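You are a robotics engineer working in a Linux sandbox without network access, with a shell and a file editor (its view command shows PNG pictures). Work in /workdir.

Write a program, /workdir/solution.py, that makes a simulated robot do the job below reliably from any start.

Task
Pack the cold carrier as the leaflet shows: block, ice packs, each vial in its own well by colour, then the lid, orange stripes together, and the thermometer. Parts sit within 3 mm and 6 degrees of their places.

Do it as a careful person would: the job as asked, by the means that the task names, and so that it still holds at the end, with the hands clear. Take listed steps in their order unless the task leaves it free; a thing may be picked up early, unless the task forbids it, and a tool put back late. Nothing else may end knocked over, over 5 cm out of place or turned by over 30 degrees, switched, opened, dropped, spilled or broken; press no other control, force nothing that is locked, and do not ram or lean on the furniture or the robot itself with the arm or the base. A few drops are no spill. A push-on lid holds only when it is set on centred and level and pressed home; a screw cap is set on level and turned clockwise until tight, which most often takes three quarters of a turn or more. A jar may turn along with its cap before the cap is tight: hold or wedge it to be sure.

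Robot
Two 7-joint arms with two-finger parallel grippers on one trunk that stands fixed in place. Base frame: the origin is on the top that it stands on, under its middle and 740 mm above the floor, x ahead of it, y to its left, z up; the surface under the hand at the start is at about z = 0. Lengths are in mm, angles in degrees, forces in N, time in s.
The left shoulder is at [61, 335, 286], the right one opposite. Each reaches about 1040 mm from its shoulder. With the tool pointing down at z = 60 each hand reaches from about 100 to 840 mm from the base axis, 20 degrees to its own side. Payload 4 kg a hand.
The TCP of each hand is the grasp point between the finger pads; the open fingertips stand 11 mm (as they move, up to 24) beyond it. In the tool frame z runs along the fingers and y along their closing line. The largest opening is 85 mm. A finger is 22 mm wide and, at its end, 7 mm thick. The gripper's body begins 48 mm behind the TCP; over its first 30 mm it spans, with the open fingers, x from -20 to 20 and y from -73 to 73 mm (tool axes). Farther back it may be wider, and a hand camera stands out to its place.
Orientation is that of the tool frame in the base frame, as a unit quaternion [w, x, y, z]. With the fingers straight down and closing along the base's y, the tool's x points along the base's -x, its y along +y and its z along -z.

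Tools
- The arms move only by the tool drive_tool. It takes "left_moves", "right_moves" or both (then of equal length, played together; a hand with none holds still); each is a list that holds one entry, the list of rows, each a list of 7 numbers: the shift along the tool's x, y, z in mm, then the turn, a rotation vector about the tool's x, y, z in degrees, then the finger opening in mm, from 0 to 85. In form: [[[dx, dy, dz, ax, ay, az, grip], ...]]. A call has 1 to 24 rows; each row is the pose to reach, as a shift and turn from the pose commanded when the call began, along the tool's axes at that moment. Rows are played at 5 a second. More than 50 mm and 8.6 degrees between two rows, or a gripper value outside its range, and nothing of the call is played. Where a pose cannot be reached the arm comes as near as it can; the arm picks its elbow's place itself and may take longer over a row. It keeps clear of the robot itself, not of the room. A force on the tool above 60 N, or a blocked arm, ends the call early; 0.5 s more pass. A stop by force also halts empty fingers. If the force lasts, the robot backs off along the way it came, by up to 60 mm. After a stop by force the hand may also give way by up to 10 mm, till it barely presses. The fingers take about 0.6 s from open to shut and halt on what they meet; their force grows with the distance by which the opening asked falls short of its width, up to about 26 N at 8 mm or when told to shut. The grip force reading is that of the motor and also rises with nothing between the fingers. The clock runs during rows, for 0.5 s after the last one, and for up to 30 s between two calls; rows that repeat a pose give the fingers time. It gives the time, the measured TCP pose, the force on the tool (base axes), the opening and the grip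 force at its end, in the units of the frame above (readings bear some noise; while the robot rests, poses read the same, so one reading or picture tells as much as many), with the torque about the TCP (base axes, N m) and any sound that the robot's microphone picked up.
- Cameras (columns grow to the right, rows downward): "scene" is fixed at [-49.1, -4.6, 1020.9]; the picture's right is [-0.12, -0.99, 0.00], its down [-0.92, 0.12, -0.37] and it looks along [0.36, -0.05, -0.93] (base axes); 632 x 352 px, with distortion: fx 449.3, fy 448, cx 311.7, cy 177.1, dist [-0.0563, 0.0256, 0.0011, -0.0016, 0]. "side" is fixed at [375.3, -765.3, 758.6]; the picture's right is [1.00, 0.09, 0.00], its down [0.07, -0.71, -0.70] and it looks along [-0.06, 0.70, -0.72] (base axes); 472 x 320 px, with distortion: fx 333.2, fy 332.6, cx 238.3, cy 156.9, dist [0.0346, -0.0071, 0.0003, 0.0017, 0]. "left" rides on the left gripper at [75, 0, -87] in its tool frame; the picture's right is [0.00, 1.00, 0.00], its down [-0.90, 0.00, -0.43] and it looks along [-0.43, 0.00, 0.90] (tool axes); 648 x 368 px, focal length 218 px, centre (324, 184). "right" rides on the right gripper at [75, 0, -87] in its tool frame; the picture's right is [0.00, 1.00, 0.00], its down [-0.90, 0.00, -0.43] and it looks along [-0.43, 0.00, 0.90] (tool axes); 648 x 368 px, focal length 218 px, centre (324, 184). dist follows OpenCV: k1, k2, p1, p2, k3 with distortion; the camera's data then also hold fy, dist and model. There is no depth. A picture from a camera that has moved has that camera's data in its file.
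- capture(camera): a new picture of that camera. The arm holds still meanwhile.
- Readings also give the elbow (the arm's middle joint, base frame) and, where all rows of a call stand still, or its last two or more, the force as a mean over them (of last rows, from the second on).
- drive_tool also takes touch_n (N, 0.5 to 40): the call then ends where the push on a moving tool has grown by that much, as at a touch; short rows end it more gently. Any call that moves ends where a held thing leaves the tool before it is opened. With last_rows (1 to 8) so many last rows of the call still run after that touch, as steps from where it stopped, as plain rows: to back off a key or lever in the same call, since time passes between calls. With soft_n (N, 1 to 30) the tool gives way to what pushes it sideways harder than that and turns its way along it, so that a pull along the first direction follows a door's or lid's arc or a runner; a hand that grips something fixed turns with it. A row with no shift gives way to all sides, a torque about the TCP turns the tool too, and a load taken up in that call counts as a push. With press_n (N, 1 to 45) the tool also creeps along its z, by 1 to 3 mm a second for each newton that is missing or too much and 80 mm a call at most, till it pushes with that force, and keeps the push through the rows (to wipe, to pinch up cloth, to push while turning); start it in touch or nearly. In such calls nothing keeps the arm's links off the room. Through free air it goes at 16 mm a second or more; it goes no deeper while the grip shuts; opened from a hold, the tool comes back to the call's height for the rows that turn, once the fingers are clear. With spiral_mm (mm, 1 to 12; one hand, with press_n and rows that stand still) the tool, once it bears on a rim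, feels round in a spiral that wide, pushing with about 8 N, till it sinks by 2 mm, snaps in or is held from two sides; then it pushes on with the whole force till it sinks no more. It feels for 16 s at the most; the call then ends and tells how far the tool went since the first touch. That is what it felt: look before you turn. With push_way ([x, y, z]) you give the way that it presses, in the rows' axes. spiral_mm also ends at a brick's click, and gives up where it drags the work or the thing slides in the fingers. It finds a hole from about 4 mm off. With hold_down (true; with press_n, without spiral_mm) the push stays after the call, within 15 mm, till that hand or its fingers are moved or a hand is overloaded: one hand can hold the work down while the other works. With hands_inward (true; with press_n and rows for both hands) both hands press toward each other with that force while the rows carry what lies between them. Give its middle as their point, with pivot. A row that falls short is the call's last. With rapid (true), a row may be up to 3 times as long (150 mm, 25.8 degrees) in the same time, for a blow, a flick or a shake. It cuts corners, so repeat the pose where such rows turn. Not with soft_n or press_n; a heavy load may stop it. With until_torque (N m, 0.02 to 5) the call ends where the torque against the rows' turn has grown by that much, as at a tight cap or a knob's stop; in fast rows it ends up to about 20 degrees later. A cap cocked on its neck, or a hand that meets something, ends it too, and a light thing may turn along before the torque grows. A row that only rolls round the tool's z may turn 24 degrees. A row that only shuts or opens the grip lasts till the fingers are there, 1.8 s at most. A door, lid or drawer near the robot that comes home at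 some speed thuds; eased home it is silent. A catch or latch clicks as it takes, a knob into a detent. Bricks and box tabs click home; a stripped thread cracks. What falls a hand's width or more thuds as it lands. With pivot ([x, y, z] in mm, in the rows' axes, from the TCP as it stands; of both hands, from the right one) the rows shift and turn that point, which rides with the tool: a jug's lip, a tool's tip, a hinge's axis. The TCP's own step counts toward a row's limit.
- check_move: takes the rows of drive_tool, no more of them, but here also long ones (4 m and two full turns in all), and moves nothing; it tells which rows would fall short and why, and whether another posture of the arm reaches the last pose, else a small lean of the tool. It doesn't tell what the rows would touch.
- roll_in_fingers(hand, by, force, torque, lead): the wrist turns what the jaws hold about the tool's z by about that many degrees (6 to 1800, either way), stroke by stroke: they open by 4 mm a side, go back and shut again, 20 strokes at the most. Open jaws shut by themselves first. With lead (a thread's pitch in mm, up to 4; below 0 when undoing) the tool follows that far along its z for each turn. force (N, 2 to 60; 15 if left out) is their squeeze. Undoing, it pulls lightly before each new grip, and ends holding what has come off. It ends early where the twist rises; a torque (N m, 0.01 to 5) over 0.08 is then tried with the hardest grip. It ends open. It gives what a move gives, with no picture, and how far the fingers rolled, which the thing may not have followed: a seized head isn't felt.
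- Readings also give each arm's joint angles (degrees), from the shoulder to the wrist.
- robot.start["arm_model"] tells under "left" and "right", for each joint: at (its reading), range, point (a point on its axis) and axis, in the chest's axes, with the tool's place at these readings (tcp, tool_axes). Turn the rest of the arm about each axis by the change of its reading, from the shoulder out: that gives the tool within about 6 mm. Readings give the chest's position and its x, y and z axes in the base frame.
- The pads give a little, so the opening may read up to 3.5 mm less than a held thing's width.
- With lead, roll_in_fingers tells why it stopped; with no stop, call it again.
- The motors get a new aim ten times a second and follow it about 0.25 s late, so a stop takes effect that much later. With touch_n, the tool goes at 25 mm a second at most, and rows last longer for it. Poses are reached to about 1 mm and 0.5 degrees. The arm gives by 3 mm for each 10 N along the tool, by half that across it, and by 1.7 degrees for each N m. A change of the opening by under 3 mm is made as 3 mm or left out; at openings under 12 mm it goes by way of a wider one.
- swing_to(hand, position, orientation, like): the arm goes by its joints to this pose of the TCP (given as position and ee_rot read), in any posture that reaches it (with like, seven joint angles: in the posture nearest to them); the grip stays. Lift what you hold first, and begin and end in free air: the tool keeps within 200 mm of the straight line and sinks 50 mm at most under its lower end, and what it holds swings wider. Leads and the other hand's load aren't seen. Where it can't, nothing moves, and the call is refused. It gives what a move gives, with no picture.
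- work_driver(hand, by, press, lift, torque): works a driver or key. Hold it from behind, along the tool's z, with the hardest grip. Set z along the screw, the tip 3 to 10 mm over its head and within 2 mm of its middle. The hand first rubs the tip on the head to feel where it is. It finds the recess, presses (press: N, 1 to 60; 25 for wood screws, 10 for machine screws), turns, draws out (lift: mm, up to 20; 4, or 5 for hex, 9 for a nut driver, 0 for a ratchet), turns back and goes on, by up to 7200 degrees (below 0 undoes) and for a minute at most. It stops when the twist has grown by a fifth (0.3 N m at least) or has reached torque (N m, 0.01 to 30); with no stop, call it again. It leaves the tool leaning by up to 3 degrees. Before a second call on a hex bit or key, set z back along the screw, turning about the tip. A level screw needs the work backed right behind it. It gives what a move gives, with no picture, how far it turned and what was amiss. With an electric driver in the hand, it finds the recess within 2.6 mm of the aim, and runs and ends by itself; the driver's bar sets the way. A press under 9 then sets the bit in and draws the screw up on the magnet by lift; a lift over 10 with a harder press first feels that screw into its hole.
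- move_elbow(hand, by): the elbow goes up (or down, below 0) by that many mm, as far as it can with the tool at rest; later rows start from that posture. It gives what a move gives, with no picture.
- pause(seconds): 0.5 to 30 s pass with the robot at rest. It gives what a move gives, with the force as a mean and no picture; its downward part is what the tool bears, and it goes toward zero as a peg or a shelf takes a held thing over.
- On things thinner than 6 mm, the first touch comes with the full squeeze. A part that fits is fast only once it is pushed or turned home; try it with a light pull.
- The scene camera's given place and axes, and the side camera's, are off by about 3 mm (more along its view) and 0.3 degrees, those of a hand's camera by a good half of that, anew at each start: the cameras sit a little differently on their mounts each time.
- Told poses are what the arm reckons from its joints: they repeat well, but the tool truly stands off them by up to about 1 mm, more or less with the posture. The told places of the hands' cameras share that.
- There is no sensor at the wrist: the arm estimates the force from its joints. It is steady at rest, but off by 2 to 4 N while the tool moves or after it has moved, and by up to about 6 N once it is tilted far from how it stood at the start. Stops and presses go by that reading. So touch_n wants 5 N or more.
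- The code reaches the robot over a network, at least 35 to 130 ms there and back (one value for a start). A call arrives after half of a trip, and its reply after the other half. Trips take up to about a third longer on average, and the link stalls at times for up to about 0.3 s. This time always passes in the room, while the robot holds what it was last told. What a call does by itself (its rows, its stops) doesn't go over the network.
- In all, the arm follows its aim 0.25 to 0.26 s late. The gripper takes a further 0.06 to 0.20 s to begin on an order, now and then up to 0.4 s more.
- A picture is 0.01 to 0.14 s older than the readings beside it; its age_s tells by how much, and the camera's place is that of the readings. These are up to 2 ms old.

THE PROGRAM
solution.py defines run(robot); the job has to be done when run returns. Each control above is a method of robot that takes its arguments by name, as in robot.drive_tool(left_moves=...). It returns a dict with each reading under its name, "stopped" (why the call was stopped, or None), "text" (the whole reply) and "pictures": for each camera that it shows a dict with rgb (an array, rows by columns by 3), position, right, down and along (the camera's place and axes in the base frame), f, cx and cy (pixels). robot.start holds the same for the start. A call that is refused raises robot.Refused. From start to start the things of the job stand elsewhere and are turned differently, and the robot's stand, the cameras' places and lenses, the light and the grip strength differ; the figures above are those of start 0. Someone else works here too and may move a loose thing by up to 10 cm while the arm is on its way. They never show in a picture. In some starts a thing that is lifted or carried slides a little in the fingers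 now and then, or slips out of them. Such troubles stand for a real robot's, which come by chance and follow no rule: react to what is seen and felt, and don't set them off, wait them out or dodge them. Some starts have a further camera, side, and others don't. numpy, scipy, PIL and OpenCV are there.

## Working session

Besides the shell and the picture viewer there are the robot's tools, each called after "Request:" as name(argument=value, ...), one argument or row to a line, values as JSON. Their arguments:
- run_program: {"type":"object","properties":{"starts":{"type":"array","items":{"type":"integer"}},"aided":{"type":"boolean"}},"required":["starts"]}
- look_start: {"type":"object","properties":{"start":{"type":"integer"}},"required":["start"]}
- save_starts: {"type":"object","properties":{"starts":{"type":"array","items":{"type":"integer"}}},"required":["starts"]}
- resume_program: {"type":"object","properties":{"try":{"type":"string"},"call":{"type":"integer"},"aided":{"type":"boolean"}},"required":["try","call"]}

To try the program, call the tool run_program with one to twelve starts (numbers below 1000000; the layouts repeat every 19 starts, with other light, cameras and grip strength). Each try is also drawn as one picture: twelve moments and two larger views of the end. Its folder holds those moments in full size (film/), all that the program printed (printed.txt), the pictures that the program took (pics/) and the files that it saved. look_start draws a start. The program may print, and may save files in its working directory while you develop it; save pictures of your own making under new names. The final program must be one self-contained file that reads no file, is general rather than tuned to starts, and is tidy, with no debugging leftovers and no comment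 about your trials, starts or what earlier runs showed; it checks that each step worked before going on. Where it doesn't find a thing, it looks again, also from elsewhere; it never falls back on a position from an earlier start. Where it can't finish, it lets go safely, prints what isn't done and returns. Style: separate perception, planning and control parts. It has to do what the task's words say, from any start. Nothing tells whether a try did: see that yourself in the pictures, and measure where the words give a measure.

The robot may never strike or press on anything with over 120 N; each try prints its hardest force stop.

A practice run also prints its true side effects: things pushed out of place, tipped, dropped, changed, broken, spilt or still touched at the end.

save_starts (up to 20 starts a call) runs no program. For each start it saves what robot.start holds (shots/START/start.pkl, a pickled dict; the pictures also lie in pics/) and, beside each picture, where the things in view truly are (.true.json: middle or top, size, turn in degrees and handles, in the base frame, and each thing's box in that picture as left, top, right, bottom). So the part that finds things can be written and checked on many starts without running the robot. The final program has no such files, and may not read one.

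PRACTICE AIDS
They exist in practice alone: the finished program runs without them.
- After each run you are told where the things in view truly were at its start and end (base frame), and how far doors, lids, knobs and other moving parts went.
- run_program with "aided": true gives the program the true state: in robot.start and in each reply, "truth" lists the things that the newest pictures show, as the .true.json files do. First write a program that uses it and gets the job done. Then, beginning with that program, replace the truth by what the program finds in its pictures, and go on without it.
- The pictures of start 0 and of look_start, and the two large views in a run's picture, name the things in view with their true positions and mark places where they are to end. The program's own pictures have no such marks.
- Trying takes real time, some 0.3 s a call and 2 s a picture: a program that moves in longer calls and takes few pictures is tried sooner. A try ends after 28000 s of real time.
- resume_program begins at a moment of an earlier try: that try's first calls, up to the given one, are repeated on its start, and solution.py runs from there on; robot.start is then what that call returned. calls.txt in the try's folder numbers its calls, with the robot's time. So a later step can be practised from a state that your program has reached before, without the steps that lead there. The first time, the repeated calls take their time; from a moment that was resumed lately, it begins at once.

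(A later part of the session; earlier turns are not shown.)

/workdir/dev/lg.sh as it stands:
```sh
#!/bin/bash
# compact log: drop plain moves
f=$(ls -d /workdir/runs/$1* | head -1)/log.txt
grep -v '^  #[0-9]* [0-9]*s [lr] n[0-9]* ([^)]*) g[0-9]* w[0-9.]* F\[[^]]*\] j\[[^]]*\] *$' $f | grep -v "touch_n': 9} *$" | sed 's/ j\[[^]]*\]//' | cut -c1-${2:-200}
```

```bash
cd /workdir; cat src/e_planning.py
```

```text
# ======================================================================================
# Planning
# ======================================================================================

SHOULDERS = {"left": np.array([58, 333, 286]), "right": np.array([58, -333, 286])}
UPPER_ARM, FOREARM, HAND_LENGTH = 420.8, 314.4, 309.5
DOWN = np.diag([-1.0, 1, -1, 1])
ROW_SHIFT, ROW_TURN = 44, 7.5
TRAVEL_MARGIN, TRAVEL_HEIGHT = 10, 95
DEAD_END = 900  # the cost of a stop from which no way is known to lead on
# By how much the fingers may open beyond a thing's width: (cost, gap).
PICK_GAPS, RELEASE_GAPS = ((0, 22), (6, 15), (16, 10)), ((0, 14), (4, 9))
STAND = Thing("stand", Shape(
    [cylinder(100, 0, 125), cylinder(76, 0, 800), Prism(90, 60, 0, 60, 130, x=40)]
    + [cylinder(104, 0, 340, 60, y) for y in (-330, 330)]), np.eye(4))
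WALL = Shape([Prism(40, 1600, 0, 0, 500, x=20)])
IDLE_HAND = Shape([cylinder(220, -20, 360)])
IDLE_UPPER_ARM = Shape([cylinder(140, -286, 420)])


def tool_pose(point, yaw=180, lean=0):
    """The tool pointing down at a point, with its camera on the far side unless turned."""
    return shift(*point) @ turn(z=yaw) @ DOWN @ turn(y=lean)


def raised(pose, by):
    return shift(z=by) @ pose


def glide(start, goal, long_way=False, spacing=ROW_SHIFT):
    """Poses along the straight line to the goal, turning about the vertical either way round."""
    def lean_and_yaw(pose):
        axis = np.cross([0, 0, -1], pose[:3, 2])
        lean = unit(axis) * np.degrees(np.arctan2(norm(axis), -pose[2, 2]))
        return np.append(lean, heading((turn(*-lean) @ pose @ DOWN)[:, 0]))

    first, way = lean_and_yaw(start), goal[:3, 3] - start[:3, 3]
    change = lean_and_yaw(goal) - first
    change[3] = wrap(change[3]) - long_way * np.copysign(360, wrap(change[3]))
    turning = norm(change[:3]) + abs(change[3])
    count = int(np.ceil(max(norm(way) / spacing, turning / ROW_TURN, 1)))
    return [shift(*(start[:3, 3] + part * way)) @ turn(*(first + part * change)[:3])
            @ turn(z=first[3] + part * change[3]) @ DOWN
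            for part in np.arange(1, count + 1) / count]


def posture(hand, poses):
    """With the elbow up: the wrist's distance from the shoulder, its bend, and its roll, which
    has its limits at 0 and 360."""
    span = poses[..., :3, 3] - HAND_LENGTH * poses[..., :3, 2] - SHOULDERS[hand]
    distance, outward = norm(span, axis=-1, keepdims=True), unit(span)
    along = (UPPER_ARM ** 2 - FOREARM ** 2 + distance ** 2) / (2 * distance)
    upward = unit([0, 0, 1] - outward * outward[..., 2:])
    elbow = along * outward + np.sqrt(np.maximum(UPPER_ARM ** 2 - along ** 2, 0)) * upward
    forearm = np.einsum("...ij,...i->...j", poses[..., :3, :3], unit(elbow - span))
    x, y, z = np.moveaxis(forearm, -1, 0)
    bend, roll = np.degrees([np.arccos(np.clip(-z, -1, 1)), np.arctan2(y, x)])
    return distance[..., 0], bend, roll % 360


def sweep(hand, start, goal, height):
    """Poses from start to goal that straighten the hand and carry it round the shoulder."""
    def bearing_radius_roll(pose):
        wrist = (pose[:3, 3] - HAND_LENGTH * pose[:3, 2] - SHOULDERS[hand])[:2]
        return np.clip([heading(wrist), norm(wrist), posture(hand, pose)[2]],
                       [-180, 290, 25], [180, 560, 335])

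    stations = [tool_pose((*carry(turn(z=bearing), np.array([radius, 0, 0]))[:2]
                           + SHOULDERS[hand][:2], height), bearing + roll)
                for bearing, radius, roll
                in np.linspace(bearing_radius_roll(start), bearing_radius_roll(goal), 5)]
    return [pose for first, last in itertools.pairwise([start, *stations, goal])
            for pose in glide(first, last)]


def strain(hand, poses):
    """How awkward each pose is for the arm; infinite where it is out of reach."""
    distance, bend, roll = posture(hand, poses)
    lean = np.degrees(np.arccos(np.clip(-poses[..., 2, 2], -1, 1)))
    twist = np.abs(roll - 180)
    across = -np.sign(SHOULDERS[hand][1]) * poses[..., 1, 3]
    cost = (lean + 0.05 * twist + 0.08 * np.maximum(across, 0) + np.maximum(twist - 125, 0)
            + 0.5 * (np.maximum(290 - distance, 0) + np.maximum(distance - 660, 0))
            + np.maximum(bend - 100, 0) + 2 * np.maximum(30 - bend, 0))
    within = (distance > 255) & (distance < 715) & (bend < 112) & (twist < 158) & (lean < 65)
    return np.where(within, cost, np.inf)


def can_pass(hand, path):
    """Whether the wrist stays in reach and off the limit of its roll along a path."""
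    distance, bend, roll = posture(hand, np.array(path))
    return (248 < distance.min() and distance.max() < 725 and bend.max() < 115
            and np.abs(np.diff(roll)).max(initial=0) < 90)


@functools.lru_cache
def hand_balls(opening):
    """Balls in the tool frame that cover the hand, with more margin away from the fingertips."""
    points = []
    for piece in finger_pieces(opening):
        rim = piece[len(piece) // 2:]
        for first, last in zip(rim, np.roll(rim, 1, axis=0)):
            count = int(norm(last - first) / (4 if len(rim) == 4 else 8)) + 1
            edge = np.linspace(first, last, count, endpoint=False)
            points += [edge * [across, 1, 1] for across in np.linspace(-1, 1, 5)]
    points = np.vstack(points)
    body = np.array([(0, 0, z, 56) for z in range(-115, -330, -35)]
                    + [(82, 0, -98, 36), (62, 0, -140, 42)])
    return (np.vstack([points, body[:, :3]]),
            np.append(0.3 + 0.06 * (fingertip(opening) - points[:, 2]), body[:, 3]))


def swept_balls(poses, opening, load):
    """The middles and radii of balls that cover the hand and its load at all the poses."""
    points, radii = hand_balls(round(opening))
    if load:
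        points = np.vstack([points, carry(load.pose, load.shape.skin)])
        radii = np.append(radii, np.zeros(len(load.shape.skin)))
    return carry(np.array(poses), points).reshape(-1, 3), np.tile(radii, len(poses))


def headroom(poses, opening, load=None):
    """The least height of the hand, with its load, above the table."""
    points, radii = swept_balls(poses, opening, load)
    return (points[:, 2] - radii).min()


def clearance(poses, opening, obstacles, load=None):
    """The least gap between the hand, with its load, and the table or an obstacle."""
    points, radii = swept_balls(poses, opening, load)
    gap = (points[:, 2] - radii).min()
    for thing in obstacles:
        near = np.flatnonzero(norm(points - thing.middle, axis=1) - radii < thing.shape.reach + 25)
        if len(near):
            own = carry(inv(thing.pose), points[near])
            for solid in thing.shape.solids:
                gap = min(gap, (solid.distance(own) - radii[near]).min())
    return gap


@dataclass(eq=False)
class Grasp:
    pose: np.ndarray  # of the tool, in the thing's frame
    width: float
    cost: float
    askew: np.ndarray = None  # the tool's pose before the closing fingers have turned the thing

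    @property
    def approach(self):
        return self.pose if self.askew is None else self.askew

    def skewed(self, axis, angle):
        """The grasp, approached with a turn about an axis through the pinch."""
        pinch = carry(self.pose, np.array([0, 0, fingertip(self.width) - 4]))
        askew = shift(*pinch) @ turn(*angle * axis) @ shift(*-pinch) @ self.pose
        return Grasp(self.pose, self.width, self.cost + 2 * abs(angle), askew)


def pinches(frame, width, leans, beyond, aside=0.0, cost=0.0):
    """Grasps that close along the frame's y and lean about it.

    The frame's origin comes to lie that far behind the fingertips and aside of their middle.
    """
    return [Grasp(frame @ DOWN @ turn(y=side * lean)
                  @ shift(-side * aside, 0, beyond - fingertip(width)) @ turn(z=flip), width, cost)
            for lean in leans for side in ((1, -1) if lean else (1,)) for flip in (0, 180)]


@functools.lru_cache
def grasps_of(shape):
    """All the ways to take a shape. The dear ones are for a thing that has fallen over, or leave
    the camera looking at a round thing end on, which hides how it leans in the fingers."""
    across, lengthwise, sideways = turn(z=90), turn(x=90), turn(y=90)
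    if shape is LID:
        sets = [(shift(z=85), 16, (0,), 12), (shift(z=85), 16, (10, 20, 30), 9)]
    elif shape is BLOCK:
        sets = [(shift(z=38), 54, (0,), 8.5), (shift(z=38), 54, (10, 20), 6),
                (shift(36, 0, 30), 54, (45, 90, 135), 8, 0, 60),
                (shift(36, 0, 12), 54, (45, 135), 8, 0, 60), (shift(z=4), 54, (180,), 6, 0, 60),
                *[(shift(0, 16 * side, 21) @ turn(x=-90 * side), 42, (0, 25, 45), 9, 0, 60)
                  for side in (-1, 1)]]
    elif shape is ICE_PACK:
        sets = [(shift(z=58) @ across, 18, (0,), 6.5), (shift(z=58) @ across, 18, (10, 20), 5),
                (shift(z=58) @ across, 18, (20, 30), 2, 0, 5),
                (shift(0, 19, 59) @ across, 18, (45,), 3, 0, 20),
                (shift(0, 20, 33) @ across, 18, (90,), 6, 0, 30),
                (shift(z=54), 56, (0, 15, 30), 10, 0, 25),
                (shift(z=56), 56, (35, 45, 55), 5, 5.5, 25),
                (shift(z=33) @ sideways, 56, (0,), 5, 0, 30),
                (shift(z=33) @ lengthwise @ sideways, 66, (0,), 5, 0, 40)]
    elif shape is THERMOMETER:
        sets = [(shift(z=43), 32, (0,), 6.5), (shift(z=43), 32, (10,), 5),
                (shift(z=44), 32, (20, 35, 45, 55), 3.2, -3.5),
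                (shift(z=39.2), 32, (125, 135, 145), 3.2, 3.5),
                (shift(z=41), 32, (180,), 3.5, 0, 40),
                (shift(10.5, 0, 41.7) @ sideways @ across, 12.5, (0,), 5.5, 0, 30)]
    else:
        sets = [(shift(z=42), 13, (0, 10), 9), (shift(z=43), 13, (20, 30), 7),
                (shift(z=44), 13, (40, 50), 4, 0, 5),
                (shift(z=44.5), 13, (35, 45, 55), 3.7, 7.3, 10),
                (shift(z=8), 13, (135,), 4, 0, 10), (shift(z=25), 13, (90,), 5, 0, 20),
                (shift(z=44), 13, (90,), 4.5, 0, 30), (shift(z=5), 13, (90,), 4.5, 0, 30),
                *[(shift(z=z), 13, (90 + 45 * side,), 3.7, -7.3 * side, 45)
                  for z in (12, 25, 38) for side in (-1, 1)],
                *[(shift(z=25) @ lengthwise, 50, (0,), 4.5, aside, 40 + abs(aside))
                  for aside in (-7, 0, 7)],
                *[(shift(z=25) @ lengthwise, 50, (lean,), beyond, aside, 55)
                  for lean, beyond in ((7.5, 3), (15, 1.6)) for aside in (-3.5, -7)]]
    found = {}
    for turned, grasp in itertools.product(symmetries(shape), sum((pinches(*s) for s in sets), [])):
        pose = turned @ grasp.pose
        end_on = shape.round and abs(unit((pose @ CAMERA_MOUNT)[:3, 3] - shape.middle)[2]) > 0.88
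        found.setdefault(pose_key(pose), Grasp(pose, grasp.width, grasp.cost + 30 * end_on))
    return list(found.values())


def pose_key(pose):
    return (np.round(pose, 2) + 0.0).tobytes()


def resting_poses(shape, tilts, places):
    """Poses in which a shape rests at one of the places with one of the tilts, facing 8 ways."""
    poses = stances(shape, tilts, 2 * np.pi * shape.reach / (1.5 * 7.9))
    return [shift(*place) @ pose for place in places for pose in poses]


@dataclass
class Transfer:
    """A way to bring a thing to a target with one grasp."""
    cost: float
    hand: str
    grasp: Grasp
    pick: np.ndarray
    opening: float
    place: np.ndarray
    release: float


class Planner:
    """Chooses grasps, viewpoints and routes that keep clear of what the scene holds."""

    def __init__(self, scene):
        self.scene = scene
        self.failures = []    # (hand, tool pose) of what has gone wrong before
        self.dazzled = set()  # the hands whose cameras are overexposed

    def obstacles(self, hand, *left_out):
        idle = "left" if hand == "right" else "right"
        return self.scene.known(*left_out) + [
            STAND, Thing("wall", WALL, shift(self.scene.wall())),
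            Thing("idle hand", IDLE_HAND, shift(*parking(idle)[:3, 3])),
            Thing("idle upper arm", IDLE_UPPER_ARM, shift(*SHOULDERS[idle]))]

    def routes(self, hand, start, goal, opening, load=None):
        """Paths that rise, cross and sink to the goal: straight across, the lowest first, and
        then round the shoulder."""
        obstacles = self.obstacles(hand)
        far = norm(goal[:2, 3] - start[:2, 3]) > 130 or apart(start, goal)[1] > 40

        def crossings():
            for extra in (0, 20, 45, 80, 130):
                height = max(start[2, 3], goal[2, 3]) + extra
                first, last = (raised(pose, height - pose[2, 3]) for pose in (start, goal))
                for long_way in (False, True):
                    crossing = glide(first, last, long_way)
                    if not far or headroom([first] + crossing, opening, load) >= TRAVEL_HEIGHT:
                        yield first, crossing
            for extra, height in itertools.product((45, 0, 90), (230, 310)):
                first, last = (raised(pose, extra * (pose[2, 3] < 250)) for pose in (start, goal))
                yield first, sweep(hand, first, last, height)

        for first, crossing in crossings():
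            rise = glide(start, first) + [first] if first[2, 3] > start[2, 3] + 5 else []
            last = crossing[-1]
            sink = [last, last] + glide(last, goal) if last[2, 3] > goal[2, 3] + 5 else [goal]
            path = rise + crossing[:-1] + sink
            if (can_pass(hand, [start] + path)
                    and clearance([first] + crossing, opening, obstacles, load) >= TRAVEL_MARGIN):
                yield path

    def side_steps(self, hand, start, goal, opening, load=None):
        """Short paths out of a tight corner, those that lead toward the goal first."""
        obstacles = self.obstacles(hand)
        margin = min(TRAVEL_MARGIN, clearance([start], opening, obstacles, load))
        ways = [unit(way) for way in spots((-1, 0, 1), (-1, 0, 1), (0, 1)) if way.any()]
        for way in sorted(ways, key=lambda way: way @ (start - goal)[:3, 3]):
            path = glide(start, shift(*70 * way) @ start, spacing=18)
            if can_pass(hand, path) and clearance(path, opening, obstacles, load) >= margin:
                yield path

    def in_the_clear(self, hand, pose, opening, load=None):
        """The pose, raised as little as it takes to be clear of everything; None if it can't be."""
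        obstacles = self.obstacles(hand)
        for extra in (0, 15, 30, 50, 75, 105):
            higher = raised(pose, extra)
            if (can_pass(hand, [higher]) and 12 < posture(hand, higher)[2] < 348
                    and clearance([higher], opening, obstacles, load) >= TRAVEL_MARGIN + 3):
                return higher
        return None

    def beside(self, hand, pose, spread, opening, load=None):
        """Viewpoints to the sides of a pose, the most useful first."""
        sideways = unit(pose[:3, 1] * [1, 1, 0])
        options = []
        for side, (cost, across, along) in itertools.product(
                (1, -1), ((0, spread, 0), (90, spread, 60), (90, spread, -60), (180, 0, spread))):
            place = pose[:3, 3] + side * (across * sideways + along * np.cross([0, 0, 1], sideways))
            for twist in (0, 20, -20, 40, -40):
                moved = shift(*place) @ turn(z=twist) @ shift(*-pose[:3, 3]) @ pose
                moved = self.in_the_clear(hand, moved, opening, load)
                if moved is not None and abs(posture(hand, moved)[2] - posture(hand, pose)[2]) < 90:
                    effort = abs(twist) + moved[2, 3] + min(strain(hand, moved), 100)
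                    options.append((cost + effort, moved))
                    break
        return [moved for _, moved in sorted(options, key=lambda option: option[0])]

    def viewpoint(self, hand, point, distance, like=DOWN @ turn(z=180)):
        """A handy pose of the open hand that looks at a point from a distance, turned much like
        another pose; None if there is none."""
        poses = np.array([tool_pose(point, yaw, lean) @ shift(z=-distance)
                          for yaw in range(0, 360, 30) for lean in (0, -20, 20, -35, 35)])
        costs = strain(hand, poses) + 30 * (1 - poses[:, :2, 0] @ unit(like[:2, 0]))
        for index in np.argsort(costs)[:20]:
            pose = self.in_the_clear(hand, poses[index], 85) if costs[index] < np.inf else None
            if pose is not None:
                return pose
        return None

    def _finger_room(self, hand, pose, width, gaps, obstacles):
        """The cost of the tightness round a pose, and how far the fingers may open there."""
        column = [raised(pose, height) for height in (0, 7, 16, 30, 50)]
        if not can_pass(hand, column):
            return np.inf, width
        shut = headroom([pose], width)
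        shut = shut if shut <= -1 else clearance([pose], width, obstacles[1:])
        best = np.inf, width
        for narrowness, gap in gaps if shut > -1 else ():
            spare = min(shut, clearance(column, width + gap, obstacles))
            if spare > -1:
                cost = narrowness + 4 * max(0, 4 - spare) + 30 * max(0, -spare)
                best = min(best, (cost, width + gap))
            if spare >= min(shut, 4):
                break
        if best[0] < np.inf and self.in_the_clear(hand, raised(pose, 25), best[1]) is None:
            return np.inf, width
        again = sum(max(0, 40 - max(apart(pose, failed)))
                    for tried, failed in self.failures if tried == hand)
        return best[0] + again, best[1]

    def transfers(self, tools, thing, targets, grasps=None):
        """Ways to bring a thing to one of the (pose, cost) targets, the best first.

        tools gives the present pose of each hand that may do it. A thing without a pose is in
        the hand already.
        """
        held, grasps = thing.pose is None, grasps or grasps_of(thing.shape)
        approaches = np.array([grasp.approach for grasp in grasps])
        places = np.array([pose for pose, _ in targets])[:, None] @ [grasp.pose for grasp in grasps]
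        fixed = np.add.outer([cost for _, cost in targets], [grasp.cost for grasp in grasps])
        hands, costs, picks = list(tools), [], {}
        for hand in hands:
            picks[hand] = tools[hand][None] if held else thing.pose @ approaches
            now, then, last = (posture(hand, at)[2] for at in (tools[hand], picks[hand], places))
            costs.append(fixed + (0 if held else strain(hand, picks[hand])) + strain(hand, places)
                         + 0.06 * np.abs(then - now) + (0.3 if held else 0.03) * np.abs(last - then)
                         + 100 * (hand in self.dazzled))
        costs, rooms, ready = np.array(costs), {}, []

        def room(hand, pose, grasp, thing_pose, gaps):
            key = hand, pose_key(pose), gaps
            if key not in rooms:
                obstacles = [Thing(thing.name, thing.shape, thing_pose),
                             *self.obstacles(hand, thing)]
                rooms[key] = self._finger_room(hand, pose, grasp.width, gaps, obstacles)
            return rooms[key]

        for flat in np.argsort(costs, axis=None)[:np.isfinite(costs).sum()]:
            while ready and ready[0][0] <= costs.flat[flat]:
                yield heapq.heappop(ready)[2]
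            which, target, index = np.unravel_index(flat, costs.shape)
            hand, grasp, place = hands[which], grasps[index], places[target, index]
            pick = picks[hand][index]
            tight, opening = (0, 0) if held else room(hand, pick, grasp, thing.pose, PICK_GAPS)
            if tight < np.inf:
                cramped, release = room(hand, place, grasp, targets[target][0], RELEASE_GAPS)
                cost = costs.flat[flat] + tight + cramped
                if cost < np.inf:
                    transfer = Transfer(cost, hand, grasp, pick, opening, place, release)
                    heapq.heappush(ready, (cost, flat, transfer))
        while ready:
            yield heapq.heappop(ready)[2]

    def free_spots(self, thing, near, hands):
        """Flat, empty places, well apart, where the hands can set a thing down; the handiest first.

        The table beyond the left board is not known to be free.
        """
        boards = [other for other in self.scene.known() if other.shape in (BOARD, VIAL_BOARD)]
        border, reach = max([board.middle[1] for board in boards] + [160]) + 140, thing.shape.reach
        places = spots(range(220, 521, 20), range(-500, 501, 20), [0])
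        spans = np.array([norm((places - SHOULDERS[hand])[:, :2], axis=1) for hand in hands])
        places = places[((spans > 240) & (spans < 640)).any(axis=0)]
        places[:, 2] = self.scene.ground(places, thing)
        room = np.minimum(border - places[:, 1], reach + 70)
        for offset in spots((-1, 0, 1), (-1, 0, 1), [0]):
            near_by, beyond = (self.scene.ground(places + offset * distance, thing)
                               for distance in (min(reach + 15, 75), reach + 15))
            room[(np.abs(near_by - places[:, 2]) > 5) | (beyond > places[:, 2] + 5)] = 0
        for hole in self.scene.holes:
            room = np.minimum(room, 2 * norm(places[:, :2] - hole[:2], axis=1))
        for other in self.obstacles("left", thing):
            own = carry(inv(other.pose), places + [0, 0, 10])
            for solid in other.shape.solids:
                if solid is not BOARD.solids[0]:
                    room = np.minimum(room, solid.distance(own))
        room[places[:, 2] > BOARD_TOP + 5] = 0
        way, off_middle = norm((places - near)[:, :2], axis=1), np.abs(places[:, 0] - 380)
        merit = room - 0.05 * way - 0.1 * off_middle
        chosen = []
        for index in np.argsort(-merit):
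            if (not chosen or room[index] > reach + 8) and all(
                    norm(places[index] - place) > 110 for place in chosen):
                chosen.append(places[index])
        return chosen[:5]

    def ways_out(self, hand, tool, load, width):
        """Ways to set a load down at a free spot: flat if it can be, else as it hangs."""
        thing, grasp = self.scene.things[load.name], Grasp(inv(load.pose), width, 0)
        free = self.free_spots(thing, tool[:3, 3], [hand])
        rests = [(rest @ turned, 0) for rest in resting_poses(thing.shape, thing.shape.steady, free)
                 for turned in symmetries(thing.shape)]
        yield from itertools.islice(self.transfers({hand: tool}, thing, rests, [grasp]), 0, 12, 4)
        for spot, yaw in itertools.product(free, (180, 90, -90)):
            place = tool_pose(spot, yaw)
            place = raised(place, spot[2] - headroom([place], width, load))
            if strain(hand, place) < np.inf:
                yield Transfer(0, hand, grasp, tool, width, place, width + 20)

    def open_grasps(self, hands, thing):
        """The grasps for which there is room, with those that come askew of a fallen thing."""
        obstacles = {hand: [thing] + self.obstacles(hand, thing) for hand in hands}
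        angles = (0, 12, -12, 24, -24) if tilt(thing.pose) > 45 else (0,)
        grasps = [grasp.skewed(thing.pose[2, :3], angle) for grasp in grasps_of(thing.shape)
                  if thing.pose[2] @ grasp.pose[:, 2] < -0.4 for angle in angles]
        return [grasp for grasp in grasps if any(
            self._finger_room(hand, thing.pose @ grasp.approach, grasp.width, PICK_GAPS,
                              obstacles[hand])[0] < np.inf for hand in hands)]

    def detours(self, tools, thing, targets):
        """Ways to lay a thing down afresh at a free spot, if possible so that the next grasp can
        bring it to a target, or else into a better stance."""
        grasps, stops = self.open_grasps(tools, thing), []
        if not grasps:
            return iter(())
        free, before = self.free_spots(thing, thing.middle, tools), thing.pose
        for rank, tilts in enumerate(thing.shape.steady):
            goals = targets + [(pose, cost + 100) for pose, cost in stops if cost < DEAD_END]
            for rest in resting_poses(thing.shape, [tilts], free):
                thing.pose = rest
                onward = next(self.transfers(tools, thing, goals), None)
                stops += [(rest @ turned, onward.cost if onward else DEAD_END + 200 * rank)
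                          for turned in symmetries(thing.shape)]
        thing.pose = before
        return self.transfers(tools, thing, stops, grasps)


def parking(hand):
    return tool_pose((330, np.copysign(560, SHOULDERS[hand][1]), 320))
```

```bash
cd /workdir/dev; ./lg.sh 032_start143 150 | grep -i "thermometer" | head -20; ./lg.sh 032_start142 150 | grep -i "thermometer" | head; ls ../runs/032_start143 ../runs/032_start143/film
```

```text
find[14] thermometer NOT FOUND 0.23/0.21 hint 0.00 [600.2,-585.4,12.0 t79.5 y91.5] err(5.2,-506.4,-4.0) true t90 y-86.0  16.7s
== carry_out thermometer
== seek thermometer
find[65] thermometer ok 0.48/0.21 hint 0.00 [595.7,-76.3,15.2 t90.0 y7.7] err(0.7,2.7,-0.8) true t90 y-86.0  9.0s
== inspect right thermometer 
find[66] thermometer ok 0.62/0.20 hint 0.62 [596.2,-78.2,14.8 t90.0 y-176.2] err(1.2,0.8,-1.2) true t90 y-86.0  0.9s
== pick right thermometer c216 pick(579.3,-86.9,43.2 l15 y-86) place(500.0,-262.6,44.1 l0 y180) o34/26
== carry_out thermometer
== inspect left thermometer 
find[67] thermometer ok 0.43/0.33 hint 0.31 [495.2,-279.8,15.0 t90.0 y-88.3] err(-0.8,0.2,-1.0) true t90 y-180.0  2.3s
== pick left thermometer c127 pick(494.1,-245.6,29.6 l35 y92) place(428.9,234.0,136.4 l55 y-67) o54/46
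== insert left thermometer
== verify left thermometer
find[71] thermometer ok 0.57/0.00 hint 0.57 [434.8,220.5,101.9 t0.0 y-152.2] err(0.8,0.5,-0.1) true t0 y-152.0 needle -145.1 0.1s
== carry_out thermometer
== inspect left thermometer 
find[72] thermometer ok 0.63/0.39 hint 0.63 [434.7,220.3,101.9 t0.0 y-152.4] err(0.7,0.3,-0.1) true t0 y-152.0 needle -145.3 0.8s
== pick left thermometer c20 pick(434.7,220.3,137.6 l0 y88) place(434.6,220.5,137.5 l0 y-127) o54/46
== verify left thermometer
find[74] thermometer ok 0.67/0.00 hint 0.67 [434.9,220.2,101.5 t0.0 y-6.4] err(-0.1,0.2,-0.5) true t0 y-6.0 needle 0.9 0.1s
find[14] thermometer ok 0.45/0.24 hint 0.00 [484.0,-308.2,24.2 t180.0 y7.0] err(1.0,-1.2,0.2) true t180 y48.0  3.7s
== carry_out thermometer
== inspect right thermometer 
find[68] thermometer ok 0.52/0.22 hint 0.50 [483.9,-307.8,24.2 t180.0 y6.9] err(0.9,-0.8,0.2) true t180 y48.0  0.9s
== pick right thermometer c284 pick(482.2,-319.5,26.1 l45 y82) place(500.0,-481.8,26.6 l45 y-90) o54/46
== carry_out thermometer
== inspect right thermometer 
find[69] thermometer ok 0.43/0.20 hint 0.43 [501.2,-480.2,15.9 t90.0 y-87.9] err(1.2,-0.2,-0.1) true t90 y-179.0  1.2s
== pick right thermometer c133 pick(500.0,-446.0,30.4 l35 y92) place(217.6,15.9,135.8 l55 y-179) o54/46
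== insert right thermometer
../runs/032_start143:
calls.txt
film
film.png
log.txt
pics
printed.txt
rec.pkl
solution.py

../runs/032_start143/film:
00_0s.png
01_29s.png
02_54s.png
03_103s.png
04_130s.png
05_162s.png
06_210s.png
07_267s.png
08_335s.png
09_418s.png
10_531s.png
11_645s.png
```

View /workdir/runs/032_start143/film.png

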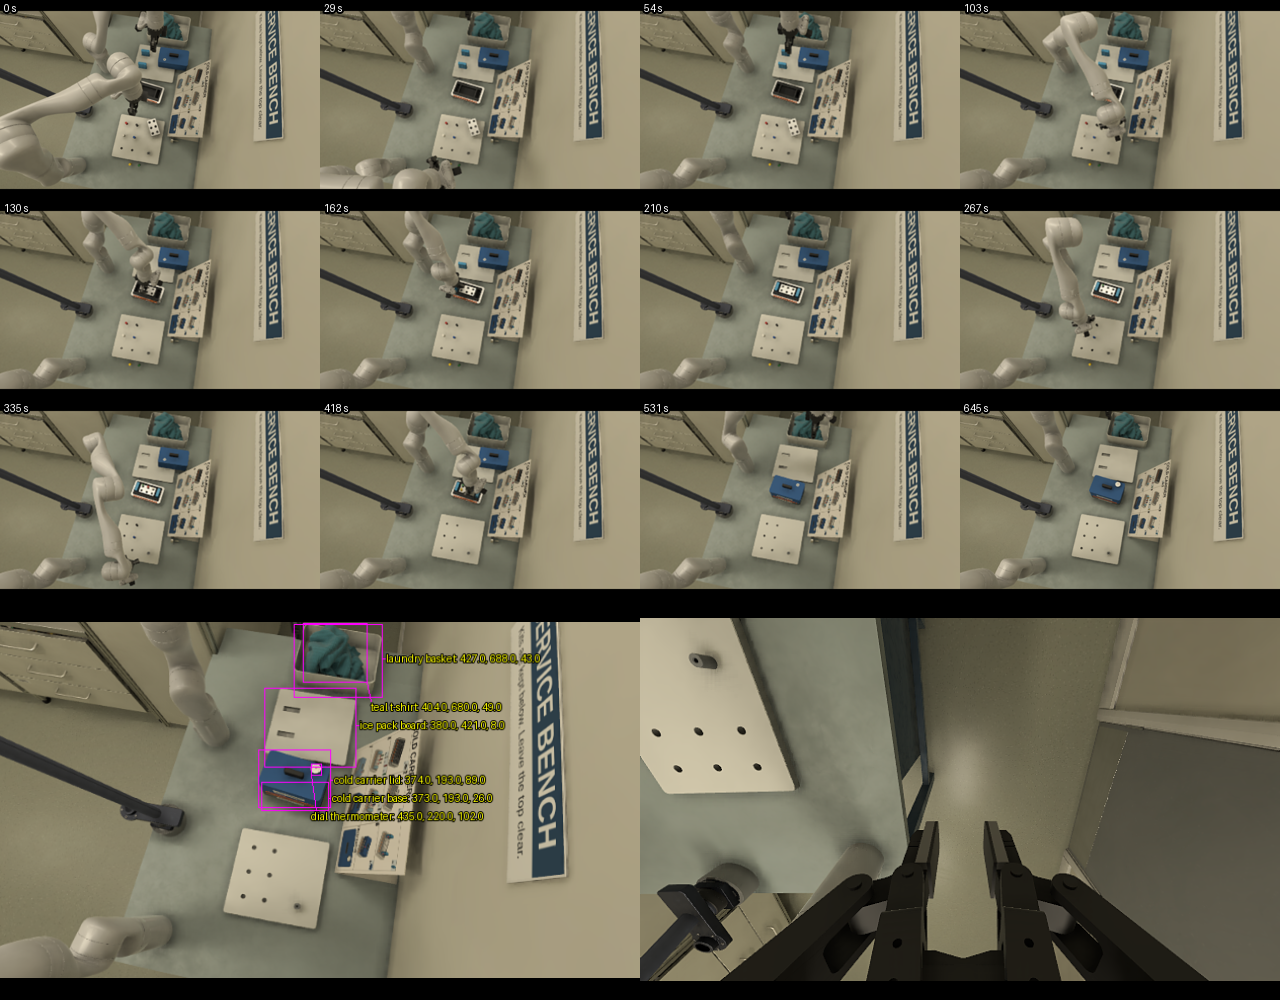

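```bash
cd /workdir; cat src/d_scene.py
```

```text
TABLE = (50, 680, -620, 720)
FREE = (20, 20, 20, 20, 20, 20)
LEVEL = (20, 20, 10, 0.1, 0.1, 20)
ON_TABLE = (20, 20, 1, 0.1, 0.1, 20)
RESTING = (20, 20, 0.15, 0.1, 0.1, 20)


def around(point, reach):
    """The part of the table within reach of a point, as (x0, x1, y0, y1)."""
    return (max(point[0] - reach, TABLE[0] - 60), point[0] + reach,
            point[1] - reach, point[1] + reach)


def about_middle(shape, pose, rotation):
    """The pose after a turn, given in the base frame's axes, about the shape's middle."""
    middle = carry(pose, shape.middle)
    return shift(*middle) @ rotation @ shift(*-middle) @ pose


def levelled(shape, pose):
    """The pose laid flat on the face that it nearly rests on; None if it clearly leans."""
    faces = np.vstack([np.eye(3), -np.eye(3)])
    if shape.round:
        faces = np.array([[0, 0, 1], [0, 0, -1], unit(pose[2, :3] * [1, 1, 0])])
    up = pose[:3, :3] @ faces[(faces @ pose[2, :3]).argmax()]
    if up[2] < np.cos(np.radians(14)):
        return None
    return about_middle(shape, pose, turn(*np.degrees(np.cross(up, [0, 0, 1]))))


def appearance(shape, pose):
    """The shape whose edges are to be looked for at that pose."""
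    if shape is ICE_PACK and 45 < tilt(pose) < 135:
        return CLOSE_UPS[shape]
    return DIAL if shape is THERMOMETER and tilt(pose) < 14 else shape


def cap_end_up(pose, views, others):
    """A lying vial's pose with z toward the cap, which is the end that looks like the label."""
    shape = VIALS["white"]
    bands = spots([0], [0], (3.5, 6, 8, 19, 25, 31, 42, 44, 46.5))
    contrast = np.zeros((2, 2))
    for view in views:
        points = carry(pose, bands)
        aside = np.cross(np.cross(pose[:3, 2], view.eye - points), pose[:3, 2])
        points += 6 * unit(aside)
        shown = (view.shows(points) & ~view.hidden(points, others)).reshape(3, 3)
        seen = np.log(view.colours(view.rgb, points) + 5).reshape(3, 3, 3)
        if shown.any(axis=1).all():
            low, label, high = (band[part].mean(axis=0) for band, part in zip(seen, shown))
            contrast += [[norm(low - label), 1], [norm(high - label), 1]]
    if contrast[0, 0] >= contrast[1, 0]:
        return pose
    return pose @ shift(z=shape.height) @ turn(x=180)


def read_dial(pose, views):
    """The thermometer's pose, centred on its dark hub and turned as its red needle tells; None
    if the face isn't seen."""
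    angles = np.radians(np.arange(360))
    rays = np.column_stack([np.cos(angles), np.sin(angles), np.zeros(360)])
    face = spots(*[np.arange(-4, 4.1, 0.2)] * 2, [HUB_HEIGHT])
    hubs, redness = [], []
    for view in views:
        sight = view.eye - carry(pose, face.mean(axis=0))
        if (unit(sight) @ pose[:3, 2] < 0.5 or norm(sight) > 260
                or not view.shows(carry(pose, face.mean(axis=0) + 10 * rays)).all()):
            continue
        dark = -view.colours(view.channels, carry(pose, face))[:, 0]
        weights = np.maximum(dark - np.percentile(dark, 96), 0) + 1e-6
        hubs.append(weights @ face / weights.sum())
        for radius in np.arange(3.5, 9.1, 0.5):
            seen = view.colours(view.channels, carry(pose, hubs[-1] + radius * rays))
            seen = seen[:, 1] - 0.5 * seen[:, 0]
            redness.append(seen - np.median(seen))
    if not hubs or np.mean(redness, axis=0).max() < 8:
        return None
    peak = np.mean(redness, axis=0)
    peak = np.maximum(peak - 0.6 * peak.max(), 0)
    return pose @ shift(*np.mean(hubs, axis=0)[:2]) @ turn(z=heading(peak @ rays) - NEEDLE_ANGLE)


def measure_load(load, views, opening, down):
    """The pose of a thing in the fingers, from views in the tool's frame; None if not seen.

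    The pads fix it along their closing line. It can only turn about that line and slide on them,
    most likely in the direction down, and it may have done so just before the last view.
    """
    shape = CLOSE_UPS.get(load.shape, load.shape)
    pinch = np.array([0, 0, fingertip(opening) - 6])
    pivot = carry(inv(load.pose), pinch)
    down = unit(down * [1, 0, 1])
    across = np.cross([0, 1, 0], down)
    freedom = np.append(np.abs(down) + [0.1, 0.3, 0.1], [0.1, 0.8, 0.1])

    def oddness(aside, sunk, angle):
        return (np.minimum(0.025 * aside ** 2, 0.12) + np.maximum(0.002 * sunk, -0.01 * sunk)
                + np.minimum(0.007 * np.abs(angle), 0.12))

    expected = judge(shape, load.pose, views[-1:], [])[2]

    def support(pose, view):
        edges, colour, length = judge(shape, pose, [view], [], held=True)
        return edges * min(1, colour + 0.25) * min(1, (length + 20) / (expected + 1))

    def rate(guess):
        pose = fit(shape, guess, views[-1:], [], freedom, (2.5, 2, 1.5, 1.5), pivot)
        slid = carry(pose, pivot) - pinch
        earlier = max(support(pose, views[0]), support(load.pose, views[0]))
        return ((support(pose, views[-1]) + earlier) / 2
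                - oddness(slid @ across, slid @ down, apart(pose, load.pose)[1]), pose)

    moves = spots(np.arange(-6, 6.1, 1.5), np.arange(-4.5, 15.1, 1.5), np.arange(-40, 41, 2.5))
    slides = np.tile(np.eye(4), (len(moves), 1, 1))
    slides[:, :3, :3] = Rotation.from_rotvec(moves[:, 2:] * [0, 1, 0], degrees=True).as_matrix()
    slides[:, :3, 3] = pinch + moves[:, :2] @ [across, down]
    slides = slides @ shift(*-pinch) @ load.pose
    scores = rate_edges(shape, slides, views[-1:], 1.5) - oddness(*moves.T)
    rated = [rate(guess) for guess in (load.pose, *best_apart(slides, scores, 10, 2, shape)[0])]
    score, pose = max(rated, key=lambda pair: pair[0])
    return pose if score > 0.12 else None


class Scene:
    """Where the things are, as far as the pictures have shown it."""

    def __init__(self):
        shapes = {"base": BASE, "leaflet": LEAFLET, "lid": LID, "first board": BOARD,
                  "second board": BOARD, "basket": BASKET, "block": BLOCK,
                  "first ice pack": ICE_PACK, "second ice pack": ICE_PACK}
        shapes.update({f"{colour} vial": shape for colour, shape in VIALS.items()
                       if colour != "white"})
        shapes.update({"thermometer": THERMOMETER, "white vial": VIALS["white"]})
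        self.things = {name: Thing(name, shape) for name, shape in shapes.items()}
        self.holes = []  # places where a board has, or may have, a hole

    def known(self, *left_out):
        left_out += sum((thing.parts for thing in left_out), ())
        return [thing for thing in self.things.values()
                if thing.pose is not None and thing not in left_out]

    def missing(self):
        return [thing for thing in self.things.values() if thing.pose is None]

    def wall(self):
        """How far ahead the wall behind the leaflet stands."""
        leaflet = self.things["leaflet"].pose
        return 700 if leaflet is None else leaflet[0, 3] + 170

    def seat(self, name):
        """The pose in which a part is to end, from that of the part that takes it."""
        seat, support, _ = STEPS[name]
        carrier, holder = self.things["base"].pose, self.things[support]
        if support in STEPS and holder.pose is not None:
            options = [holder.pose @ turned @ inv(STEPS[support].seat)
                       for turned in symmetries(holder.shape)]
            carrier = min(options, key=lambda option: apart(option, carrier)[1])
        return carrier @ seat

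    def is_seated(self, name):
        """Whether a part sits all the way down in its own hole."""
        thing, support = self.things[name], STEPS[name].support
        if thing.pose is None or (support in STEPS and not self.is_seated(support)):
            return False
        seat, top = self.seat(name), np.array([0, 0, thing.shape.height])
        pose = min((thing.pose @ turned for turned in symmetries(thing.shape)),
                   key=lambda pose: apart(pose, seat)[1])
        off = carry(pose, top) - carry(seat, top)
        return (norm(off[:2]) < 5 and abs(off[2]) < 2.8
                and apart(pose, seat)[1] < (16 if thing.shape.round else 5))

    def needle_error(self):
        """How far the thermometer is turned from the way that the leaflet shows."""
        turned = inv(self.seat("thermometer")) @ self.things["thermometer"].pose
        return heading(turned[:, 0])

    def is_done(self, name):
        thing = self.things[name]
        return self.is_seated(name) and not (thing.turn_known and abs(self.needle_error()) > 3)

    def ground(self, places, thing):
        """The height of what a thing would rest on at each place."""
        heights = np.zeros(len(places))
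        for other in self.known(thing):
            if other.shape.reach > max(50, 0.9 * thing.shape.reach) and tilt(other.pose) < 10:
                own = carry(inv(other.pose), places)
                for solid in other.shape.solids:
                    own[:, 2] = solid.middle[2]
                    over = (solid.distance(own) < 0) & (solid.half[:2].min() > 20)
                    heights = np.maximum(heights, over * (other.pose[2, 3] + solid.top))
        return heights

    def way_to_rest(self, thing, pose):
        """How far a level pose is above the nearest height at which the thing can rest there."""
        shape, middle = thing.shape, carry(pose, thing.shape.middle)
        ground = self.ground(middle[None], thing)[0]
        if 45 < tilt(pose) < 135:
            return carry(pose, shape.skin)[:, 2].min() - ground
        feet = [ground] + [ground - sink for sink in shape.sinks if ground > 10]
        if thing.name in STEPS and self.in_carrier(middle):
            feet.append(self.seat(thing.name)[2, 3])
        return min(middle[2] - shape.middle[2] - np.array(feet), key=abs)

    def places(self, thing, views, area, step):
        """Points a step apart on the surfaces of the area, where the thing might be."""
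        shape = thing.shape
        places = spots(np.arange(area[0], area[1] + step, step),
                       np.arange(area[2], area[3] + step, step), [0])
        places = places[places[:, 0] < self.wall() - 20]
        for twin in self.known(thing):
            if twin.shape is shape:
                places = places[norm(places[:, :2] - twin.middle[:2], axis=1) > 0.9 * shape.girth]
        for place in thing.refuted:
            places = places[norm(places[:, :2] - place[:2], axis=1) > 30]
        if thing.name in STEPS:
            seated = thing.name == "lid" and self.is_seated("lid")
            places[:, 2] = thing.pose[2, 3] if seated else self.ground(places, thing)
        if shape.reach < 80:
            busy = rate_places(shape, places + [0, 0, 15], views)
            places = places[busy >= 0.4 * busy.max()]
        return places

    def guesses(self, thing, tilts, places, step):
        """The poses in which the thing rests with one of the tilts at one of the places."""
        if thing.shape is LEAFLET:
            rests = np.array([turn(z=yaw) @ LEAFLET_STANCE for yaw in range(-12, 13, 4)])
        else:
            rests = stances(thing.shape, tilts, step)
        stacks = []
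        for rest, sink in itertools.product(rests, (*thing.shape.sinks, None)):
            standing = (places[:, 2] + rest[2, 3] > 10) & (rest[2, 2] > 0.99)
            chosen = places[~standing] if sink is None else places[standing] - [0, 0, sink]
            stacks.append(np.tile(rest.astype(np.float32), (len(chosen), 1, 1)))
            stacks[-1][:, :3, 3] += chosen
        return np.vstack(stacks)

    def fits(self, thing, guess, views):
        """Fits the thing freely and as resting level; gives each pose with its head start."""
        shape, others = appearance(thing.shape, guess), self.known(thing)
        if len(thing.shape.rests) == 1:
            return [(0, fit(shape, guess, views, others, ON_TABLE))]
        free = guess if shape is DIAL else fit(shape, guess, views, others, FREE)
        flats = [levelled(shape, pose) for pose in (free, guess)]
        flats = [flat for flat in flats if flat is not None]
        if not flats:
            return [(0, free)]
        shape = appearance(shape, flats[0])
        level = fit(shape, flats[0], views, others, LEVEL, (3, 2, 1.5, 1.5))
        sink = self.way_to_rest(thing, level)
        if shape.reach < 50 and sink < 7:
            level = fit(shape, shift(z=-sink) @ level, views, others, RESTING, (3, 2, 1.5, 1.5))
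        if thing.shape is THERMOMETER and abs(free[2, 2]) > 0.9:  # its mirroring side feigns a lean
            return [(0.08, level)]
        return [(0, free), (0.08 if tilt(level) > 45 else 0.03, level)]

    def rate(self, thing, guess, views, bare):
        """Fits the thing from a guess; gives how well the pictures bear it out, and the pose.

        A small thing outside the carrier has to show in the bare views, which lack the edges
        of all other things; it has to stand out from its surroundings and be mostly in sight.
        """
        shape, others, rated = thing.shape, self.known(thing), []
        for bonus, pose in self.fits(thing, guess, views):
            alone = shape.reach < 50 and not self.in_carrier(carry(pose, shape.middle))
            witnesses = bare if alone else views
            edges, colour, _ = judge(appearance(shape, pose), pose, witnesses, others)
            if alone:
                edges -= 2 * max(0, clutter(shape, pose, bare) - 0.04)
                edges *= min(1, exposure(shape, pose, views, others) / 0.6)
            score = (edges + bonus) * min(1, colour + 0.25) * self.has_room(thing, pose)
            rated.append((score, pose))
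        return max(rated, key=lambda pair: pair[0])

    def in_carrier(self, point):
        base, half = self.things["base"].pose, BASE.solids[0].half
        return base is not None and (np.abs(carry(inv(base), point)) < half)[:2].all()

    def has_room(self, thing, pose):
        """Whether the thing can have that pose without being in the table or in another thing."""
        shape = thing.shape
        if shape is LEAFLET:
            return True
        skin, middle = carry(pose, shape.skin), carry(pose, shape.middle)
        top = skin[skin[:, 2] > skin[:, 2].max() - 3]
        for other in self.known(thing):
            alike = abs(other.shape.reach - shape.reach) < 5
            if alike and norm(other.middle - middle) < 0.8 * shape.girth:
                return False
            if other.shape.reach > shape.reach + 10:
                own = carry(inv(other.pose), top)
                gaps = np.min([solid.distance(own) for solid in other.shape.solids], axis=0)
                if gaps.min() < -5 or gaps.max() < 6:
                    return False
        inside = shape.reach < 50 and self.in_carrier(middle)
        return skin[:, 2].min() > (self.seat(thing.name)[2, 3] if inside else 0) - 5

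    def find(self, thing, views, area, hints=()):
        """Looks for the thing in the area and at the hinted poses; tells if it was found."""
        shape = thing.shape
        others = self.known(thing)
        for view in views:
            view.maps.clear()
        bare = [view.without(others) for view in views]
        step = np.clip(round(shape.reach / 6), 5, 20)
        rated = [(1.1 * score, pose) for score, pose in
                 (self.rate(thing, hint, views, bare) for hint in hints)]
        if area and thing.name in STEPS and self.things["base"].pose is not None:
            x, y = self.seat(thing.name)[:2, 3]
            if area[0] < x < area[1] and area[2] < y < area[3]:
                rated.append(self.rate(thing, self.seat(thing.name), views, bare))
        places = self.places(thing, bare, area, step) if area else None
        for tilts in shape.rests if area else ():
            freedom = (ON_TABLE if len(shape.rests) == 1 else
                       LEVEL if tilts is shape.rests[0] else FREE)
            guesses = self.guesses(thing, tilts, places, step)
            rated += [self.rate(thing, pose, views, bare)
                      for pose in search(shape, guesses, bare, step, freedom)]
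            if max(score for score, _ in rated) > shape.sure:
                break
        score, pose = max(rated, key=lambda pair: pair[0])
        if score < 0.7 * shape.sure:
            return False
        if shape in VIALS.values() and tilt(pose) > 25:
            pose = cap_end_up(pose, views, others)
        if shape.round and 3 < tilt(pose) < 177:
            pose = pose @ turn(z=heading(pose[2]))
        needle = read_dial(pose, views) if shape is THERMOMETER and tilt(pose) < 60 else None
        thing.pose, thing.turn_known = pose if needle is None else needle, needle is not None
        thing.doubtful = score < shape.sure
        return True

    def lose(self, thing):
        thing.last_place, thing.pose = thing.middle, None

    def refute(self, thing):
        """Notes that a thing is not where it seemed to be."""
        if thing.doubtful:
            thing.refuted.append(thing.middle)
        self.lose(thing)

    def follow_carrier(self, views):
        """Finds the carrier again, with all that is in it; tells if it was found."""
        base = self.things["base"]
        riders = (base, *(self.things[name] for name in STEPS if self.is_seated(name)))
        lead = self.things["lid"] if self.is_seated("lid") else base
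        if lead is base and all(self.is_seated(f"{colour} vial") for colour in WELLS):
            lead = Thing("packed carrier", PACKED, base.pose, parts=riders)
        before = lead.pose
        if not self.find(lead, views, around(lead.middle, 120), [before]):
            return False
        if apart(lead.pose, before)[1] > 90:  # it looks much the same from either end
            self.find(lead, views, None, [lead.pose @ turn(z=180)])
        if apart(lead.pose, before)[1] > 90:
            lead.pose = lead.pose @ turn(z=180)
        for thing in riders:
            if thing is not lead:
                thing.pose = lead.pose @ inv(before) @ thing.pose
        return True

    def refine_block(self, views):
        """Measures where the seated block lies within the play of its pocket."""
        block = self.things["block"]
        vials = [name for name in STEPS if STEPS[name].support == "block" and self.is_seated(name)]
        pose = fit(BLOCK, self.seat("block"), views, self.known(block), (1, 1, 1, 0.1, 0.1, 1))
        block.pose = pose if max(apart(pose, self.seat("block"))) < 2.5 else self.seat("block")
        for name in vials:
            self.things[name].pose = self.seat(name)

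    def review(self, views, *left_out):
        """Notes which of the other parts in the views have been moved."""
        for thing in self.known(*left_out):
            if thing.name not in STEPS or self.is_seated(thing.name):
                continue
            others = self.known(thing)
            if judge(thing.shape, thing.pose, views, others)[2] < 6 * thing.shape.reach:
                continue
            bare = [view.without(others) for view in views]
            if self.rate(thing, thing.pose, views, bare)[0] < 0.5 * thing.shape.sure:
                before = thing.pose
                if self.find(thing, views, around(thing.middle, 120)) and thing.doubtful:
                    thing.pose = before

    def find_missing(self, views):
        for thing in self.missing():
            if self.find(thing, views, TABLE) and thing.shape is BOARD:
                self._tell_boards_apart(views)
            if thing.shape is ICE_PACK and thing.pose is not None:
                self.holes += list(carry(thing.pose, spots([0], (-20, 20), [0])))

    def _tell_boards_apart(self, views):
        """Gives the holes and the post to the board, and the end of it, that shows them best."""
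        boards = [thing for thing in self.known() if thing.shape is BOARD]
        if len(boards) == 2:
            options = [(board, board.pose @ turn(z=yaw)) for board in boards for yaw in (0, 180)]
            board, pose = max(options, key=lambda option: judge(
                VIAL_HOLES, option[1], views, self.known(option[0]))[0])
            board.shape, board.pose = VIAL_BOARD, pose
            self.holes += [carry(pose, hole.middle) for hole, _ in VIAL_BOARD.marks]
```

```bash
cd /workdir/dev; head -c 1500 ../runs/032_start143/log.txt; echo; sed -n 1,60p debug_tail.py
```

```text
  #1 check: left hand would fall short: row 6, 7, 8, 9, 10, 11, 12, 13, 14 (row 6: joint 6, 7 at its end (1 is at the shoulder); short by 14.0 mm and 12.0 degrees; another posture of the arm reaches the last pose)
  #2 check: left hand would fall short: row 6, 7, 8, 9, 10, 11, 12, 13, 14, 15 (row 6: joint 6, 7 at its end (1 is at the shoulder); short by 16.0 mm and 14.0 degrees; another posture of the arm reaches the last pose)
  #3 check: left hand would fall short: row 6, 7, 8, 9, 10, 11, 12, 13, 14, 15, 16 (row 6: joint 6, 7 at its end (1 is at the shoulder); short by 12.0 mm and 10.0 degrees; another posture of the arm reaches the last pose)
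  #4 check: left hand would fall short: row 6, 7, 8, 9, 10, 11, 12, 13, 14, 15, 16 (row 6: joint 6, 7 at its end (1 is at the shoulder); short by 18.0 mm and 15.0 degrees; another posture of the arm reaches the last pose)
  #5 check: left hand would fall short: row 5, 6, 7, 8, 9, 10, 11, 12, 13, 14, 15, 16, 17 (row 5: joint 6, 7 at its end (1 is at the shoulder); short by 4.0 mm and 4.0 degrees; another posture of the arm reaches the last pose)
  #6 check: left hand would fall short: row 5, 6, 7, 8, 9, 10, 11, 12, 13, 14, 15 (row 5: joint 6, 7 at its end (1 is at the shoulder); short by 6.0 mm and 5.0 degrees; another posture of the arm reaches the last pose)
  #7 check: left hand would fall short: row 5, 6, 7, 8, 9, 10, 11, 12, 13, 14 (row 5: joint 6, 7 at its end (1 is at the shoulder); short by 14.0 mm and 11.0 degrees; another pos


# ---------------------------------------------------------------- debugging (not in the final file)
import pickle as _pk, time as _time, traceback as _tb
_G = dict(n=0, t=0.0, truth=[], rec=[], log=None, cap=None, cpu=0.0)
_ONLY = []
_CLS = {"packed carrier": "cold carrier base", "base": "cold carrier base", "block": "cold block", "lid": "cold carrier lid", "thermometer": "dial thermometer"}


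def _log(*a):
    print(*a, file=_G["log"], flush=True)


def _d(T):
    return '(%.1f,%.1f,%.1f l%.0f y%.0f)' % (*T[:3, 3], np.degrees(np.arccos(np.clip(-T[2, 2], -1, 1))), heading(-T[:, 0]))


def _vs_truth(name, shape, pose):
    m = carry(pose, (BASE if shape is PACKED else shape).middle)
    s = '[%.1f,%.1f,%.1f t%.1f y%.1f]' % (*m, tilt(pose), heading(pose[:, 0]))
    cls = _CLS.get(name, "frozen vial" if "vial" in name else "ice pack" if "ice" in name else None)
    c = [t for t in _G["truth"] if t["name"] == cls and "centre" in t]
    if c:
        t = min(c, key=lambda t: norm(m - t["centre"]))
        e = m - t["centre"]
        s += ' err(%.1f,%.1f,%.1f) true t%s y%s' % (*e, t.get("tilt"), t.get("yaw"))
    return s


class _Spy:
    def __init__(self, robot):
        self.robot, self.start, self.Refused = robot, robot.start, robot.Refused

    def __getattr__(self, name):
        f = getattr(self.robot, name)

        def call(**k):
            _G["n"] += 1
            try:
                r = f(**k)
            except self.Refused as e:
                _log('  #%d %s REFUSED %s' % (_G["n"], name, str(e)[:200]))
                raise
            if r.get("truth") is not None:
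                _G["truth"] = r["truth"]
            if name == "capture":
                _G["cap"] = (_G["n"], k["camera"])
            elif name == "check_move":
                if "fall short" in r["text"]:
                    _log('  #%d check: %s' % (_G["n"], r["text"][:260].replace("\n", " ")))
            else:
                h = k.get("hand") or ("left" if "left_moves" in k else "right")
                rows = k.get(h + "_moves", [[[0] * 7]])[0]
                w, x, y, z = r[h + "_ee_rot"]
                T = shift(*r[h + "_position"]); T[:3, :3] = Rotation.from_quat([x, y, z, w]).as_matrix()
                opts = {a: b for a, b in k.items() if "moves" not in a and a != "push_way"}
                known = ("time_s", "stopped", "text", "pictures", "truth", "chest", "left joints", "right joints")
                extra = {a: b for a, b in r.items() if not a.startswith(("left_", "right_") + known)}
                _G["t"] = r["time_s"]
                _log('  #%d %.0fs %s%s n%d %s g%.0f w%.1f F%s j%s %s%s%s' % (
```

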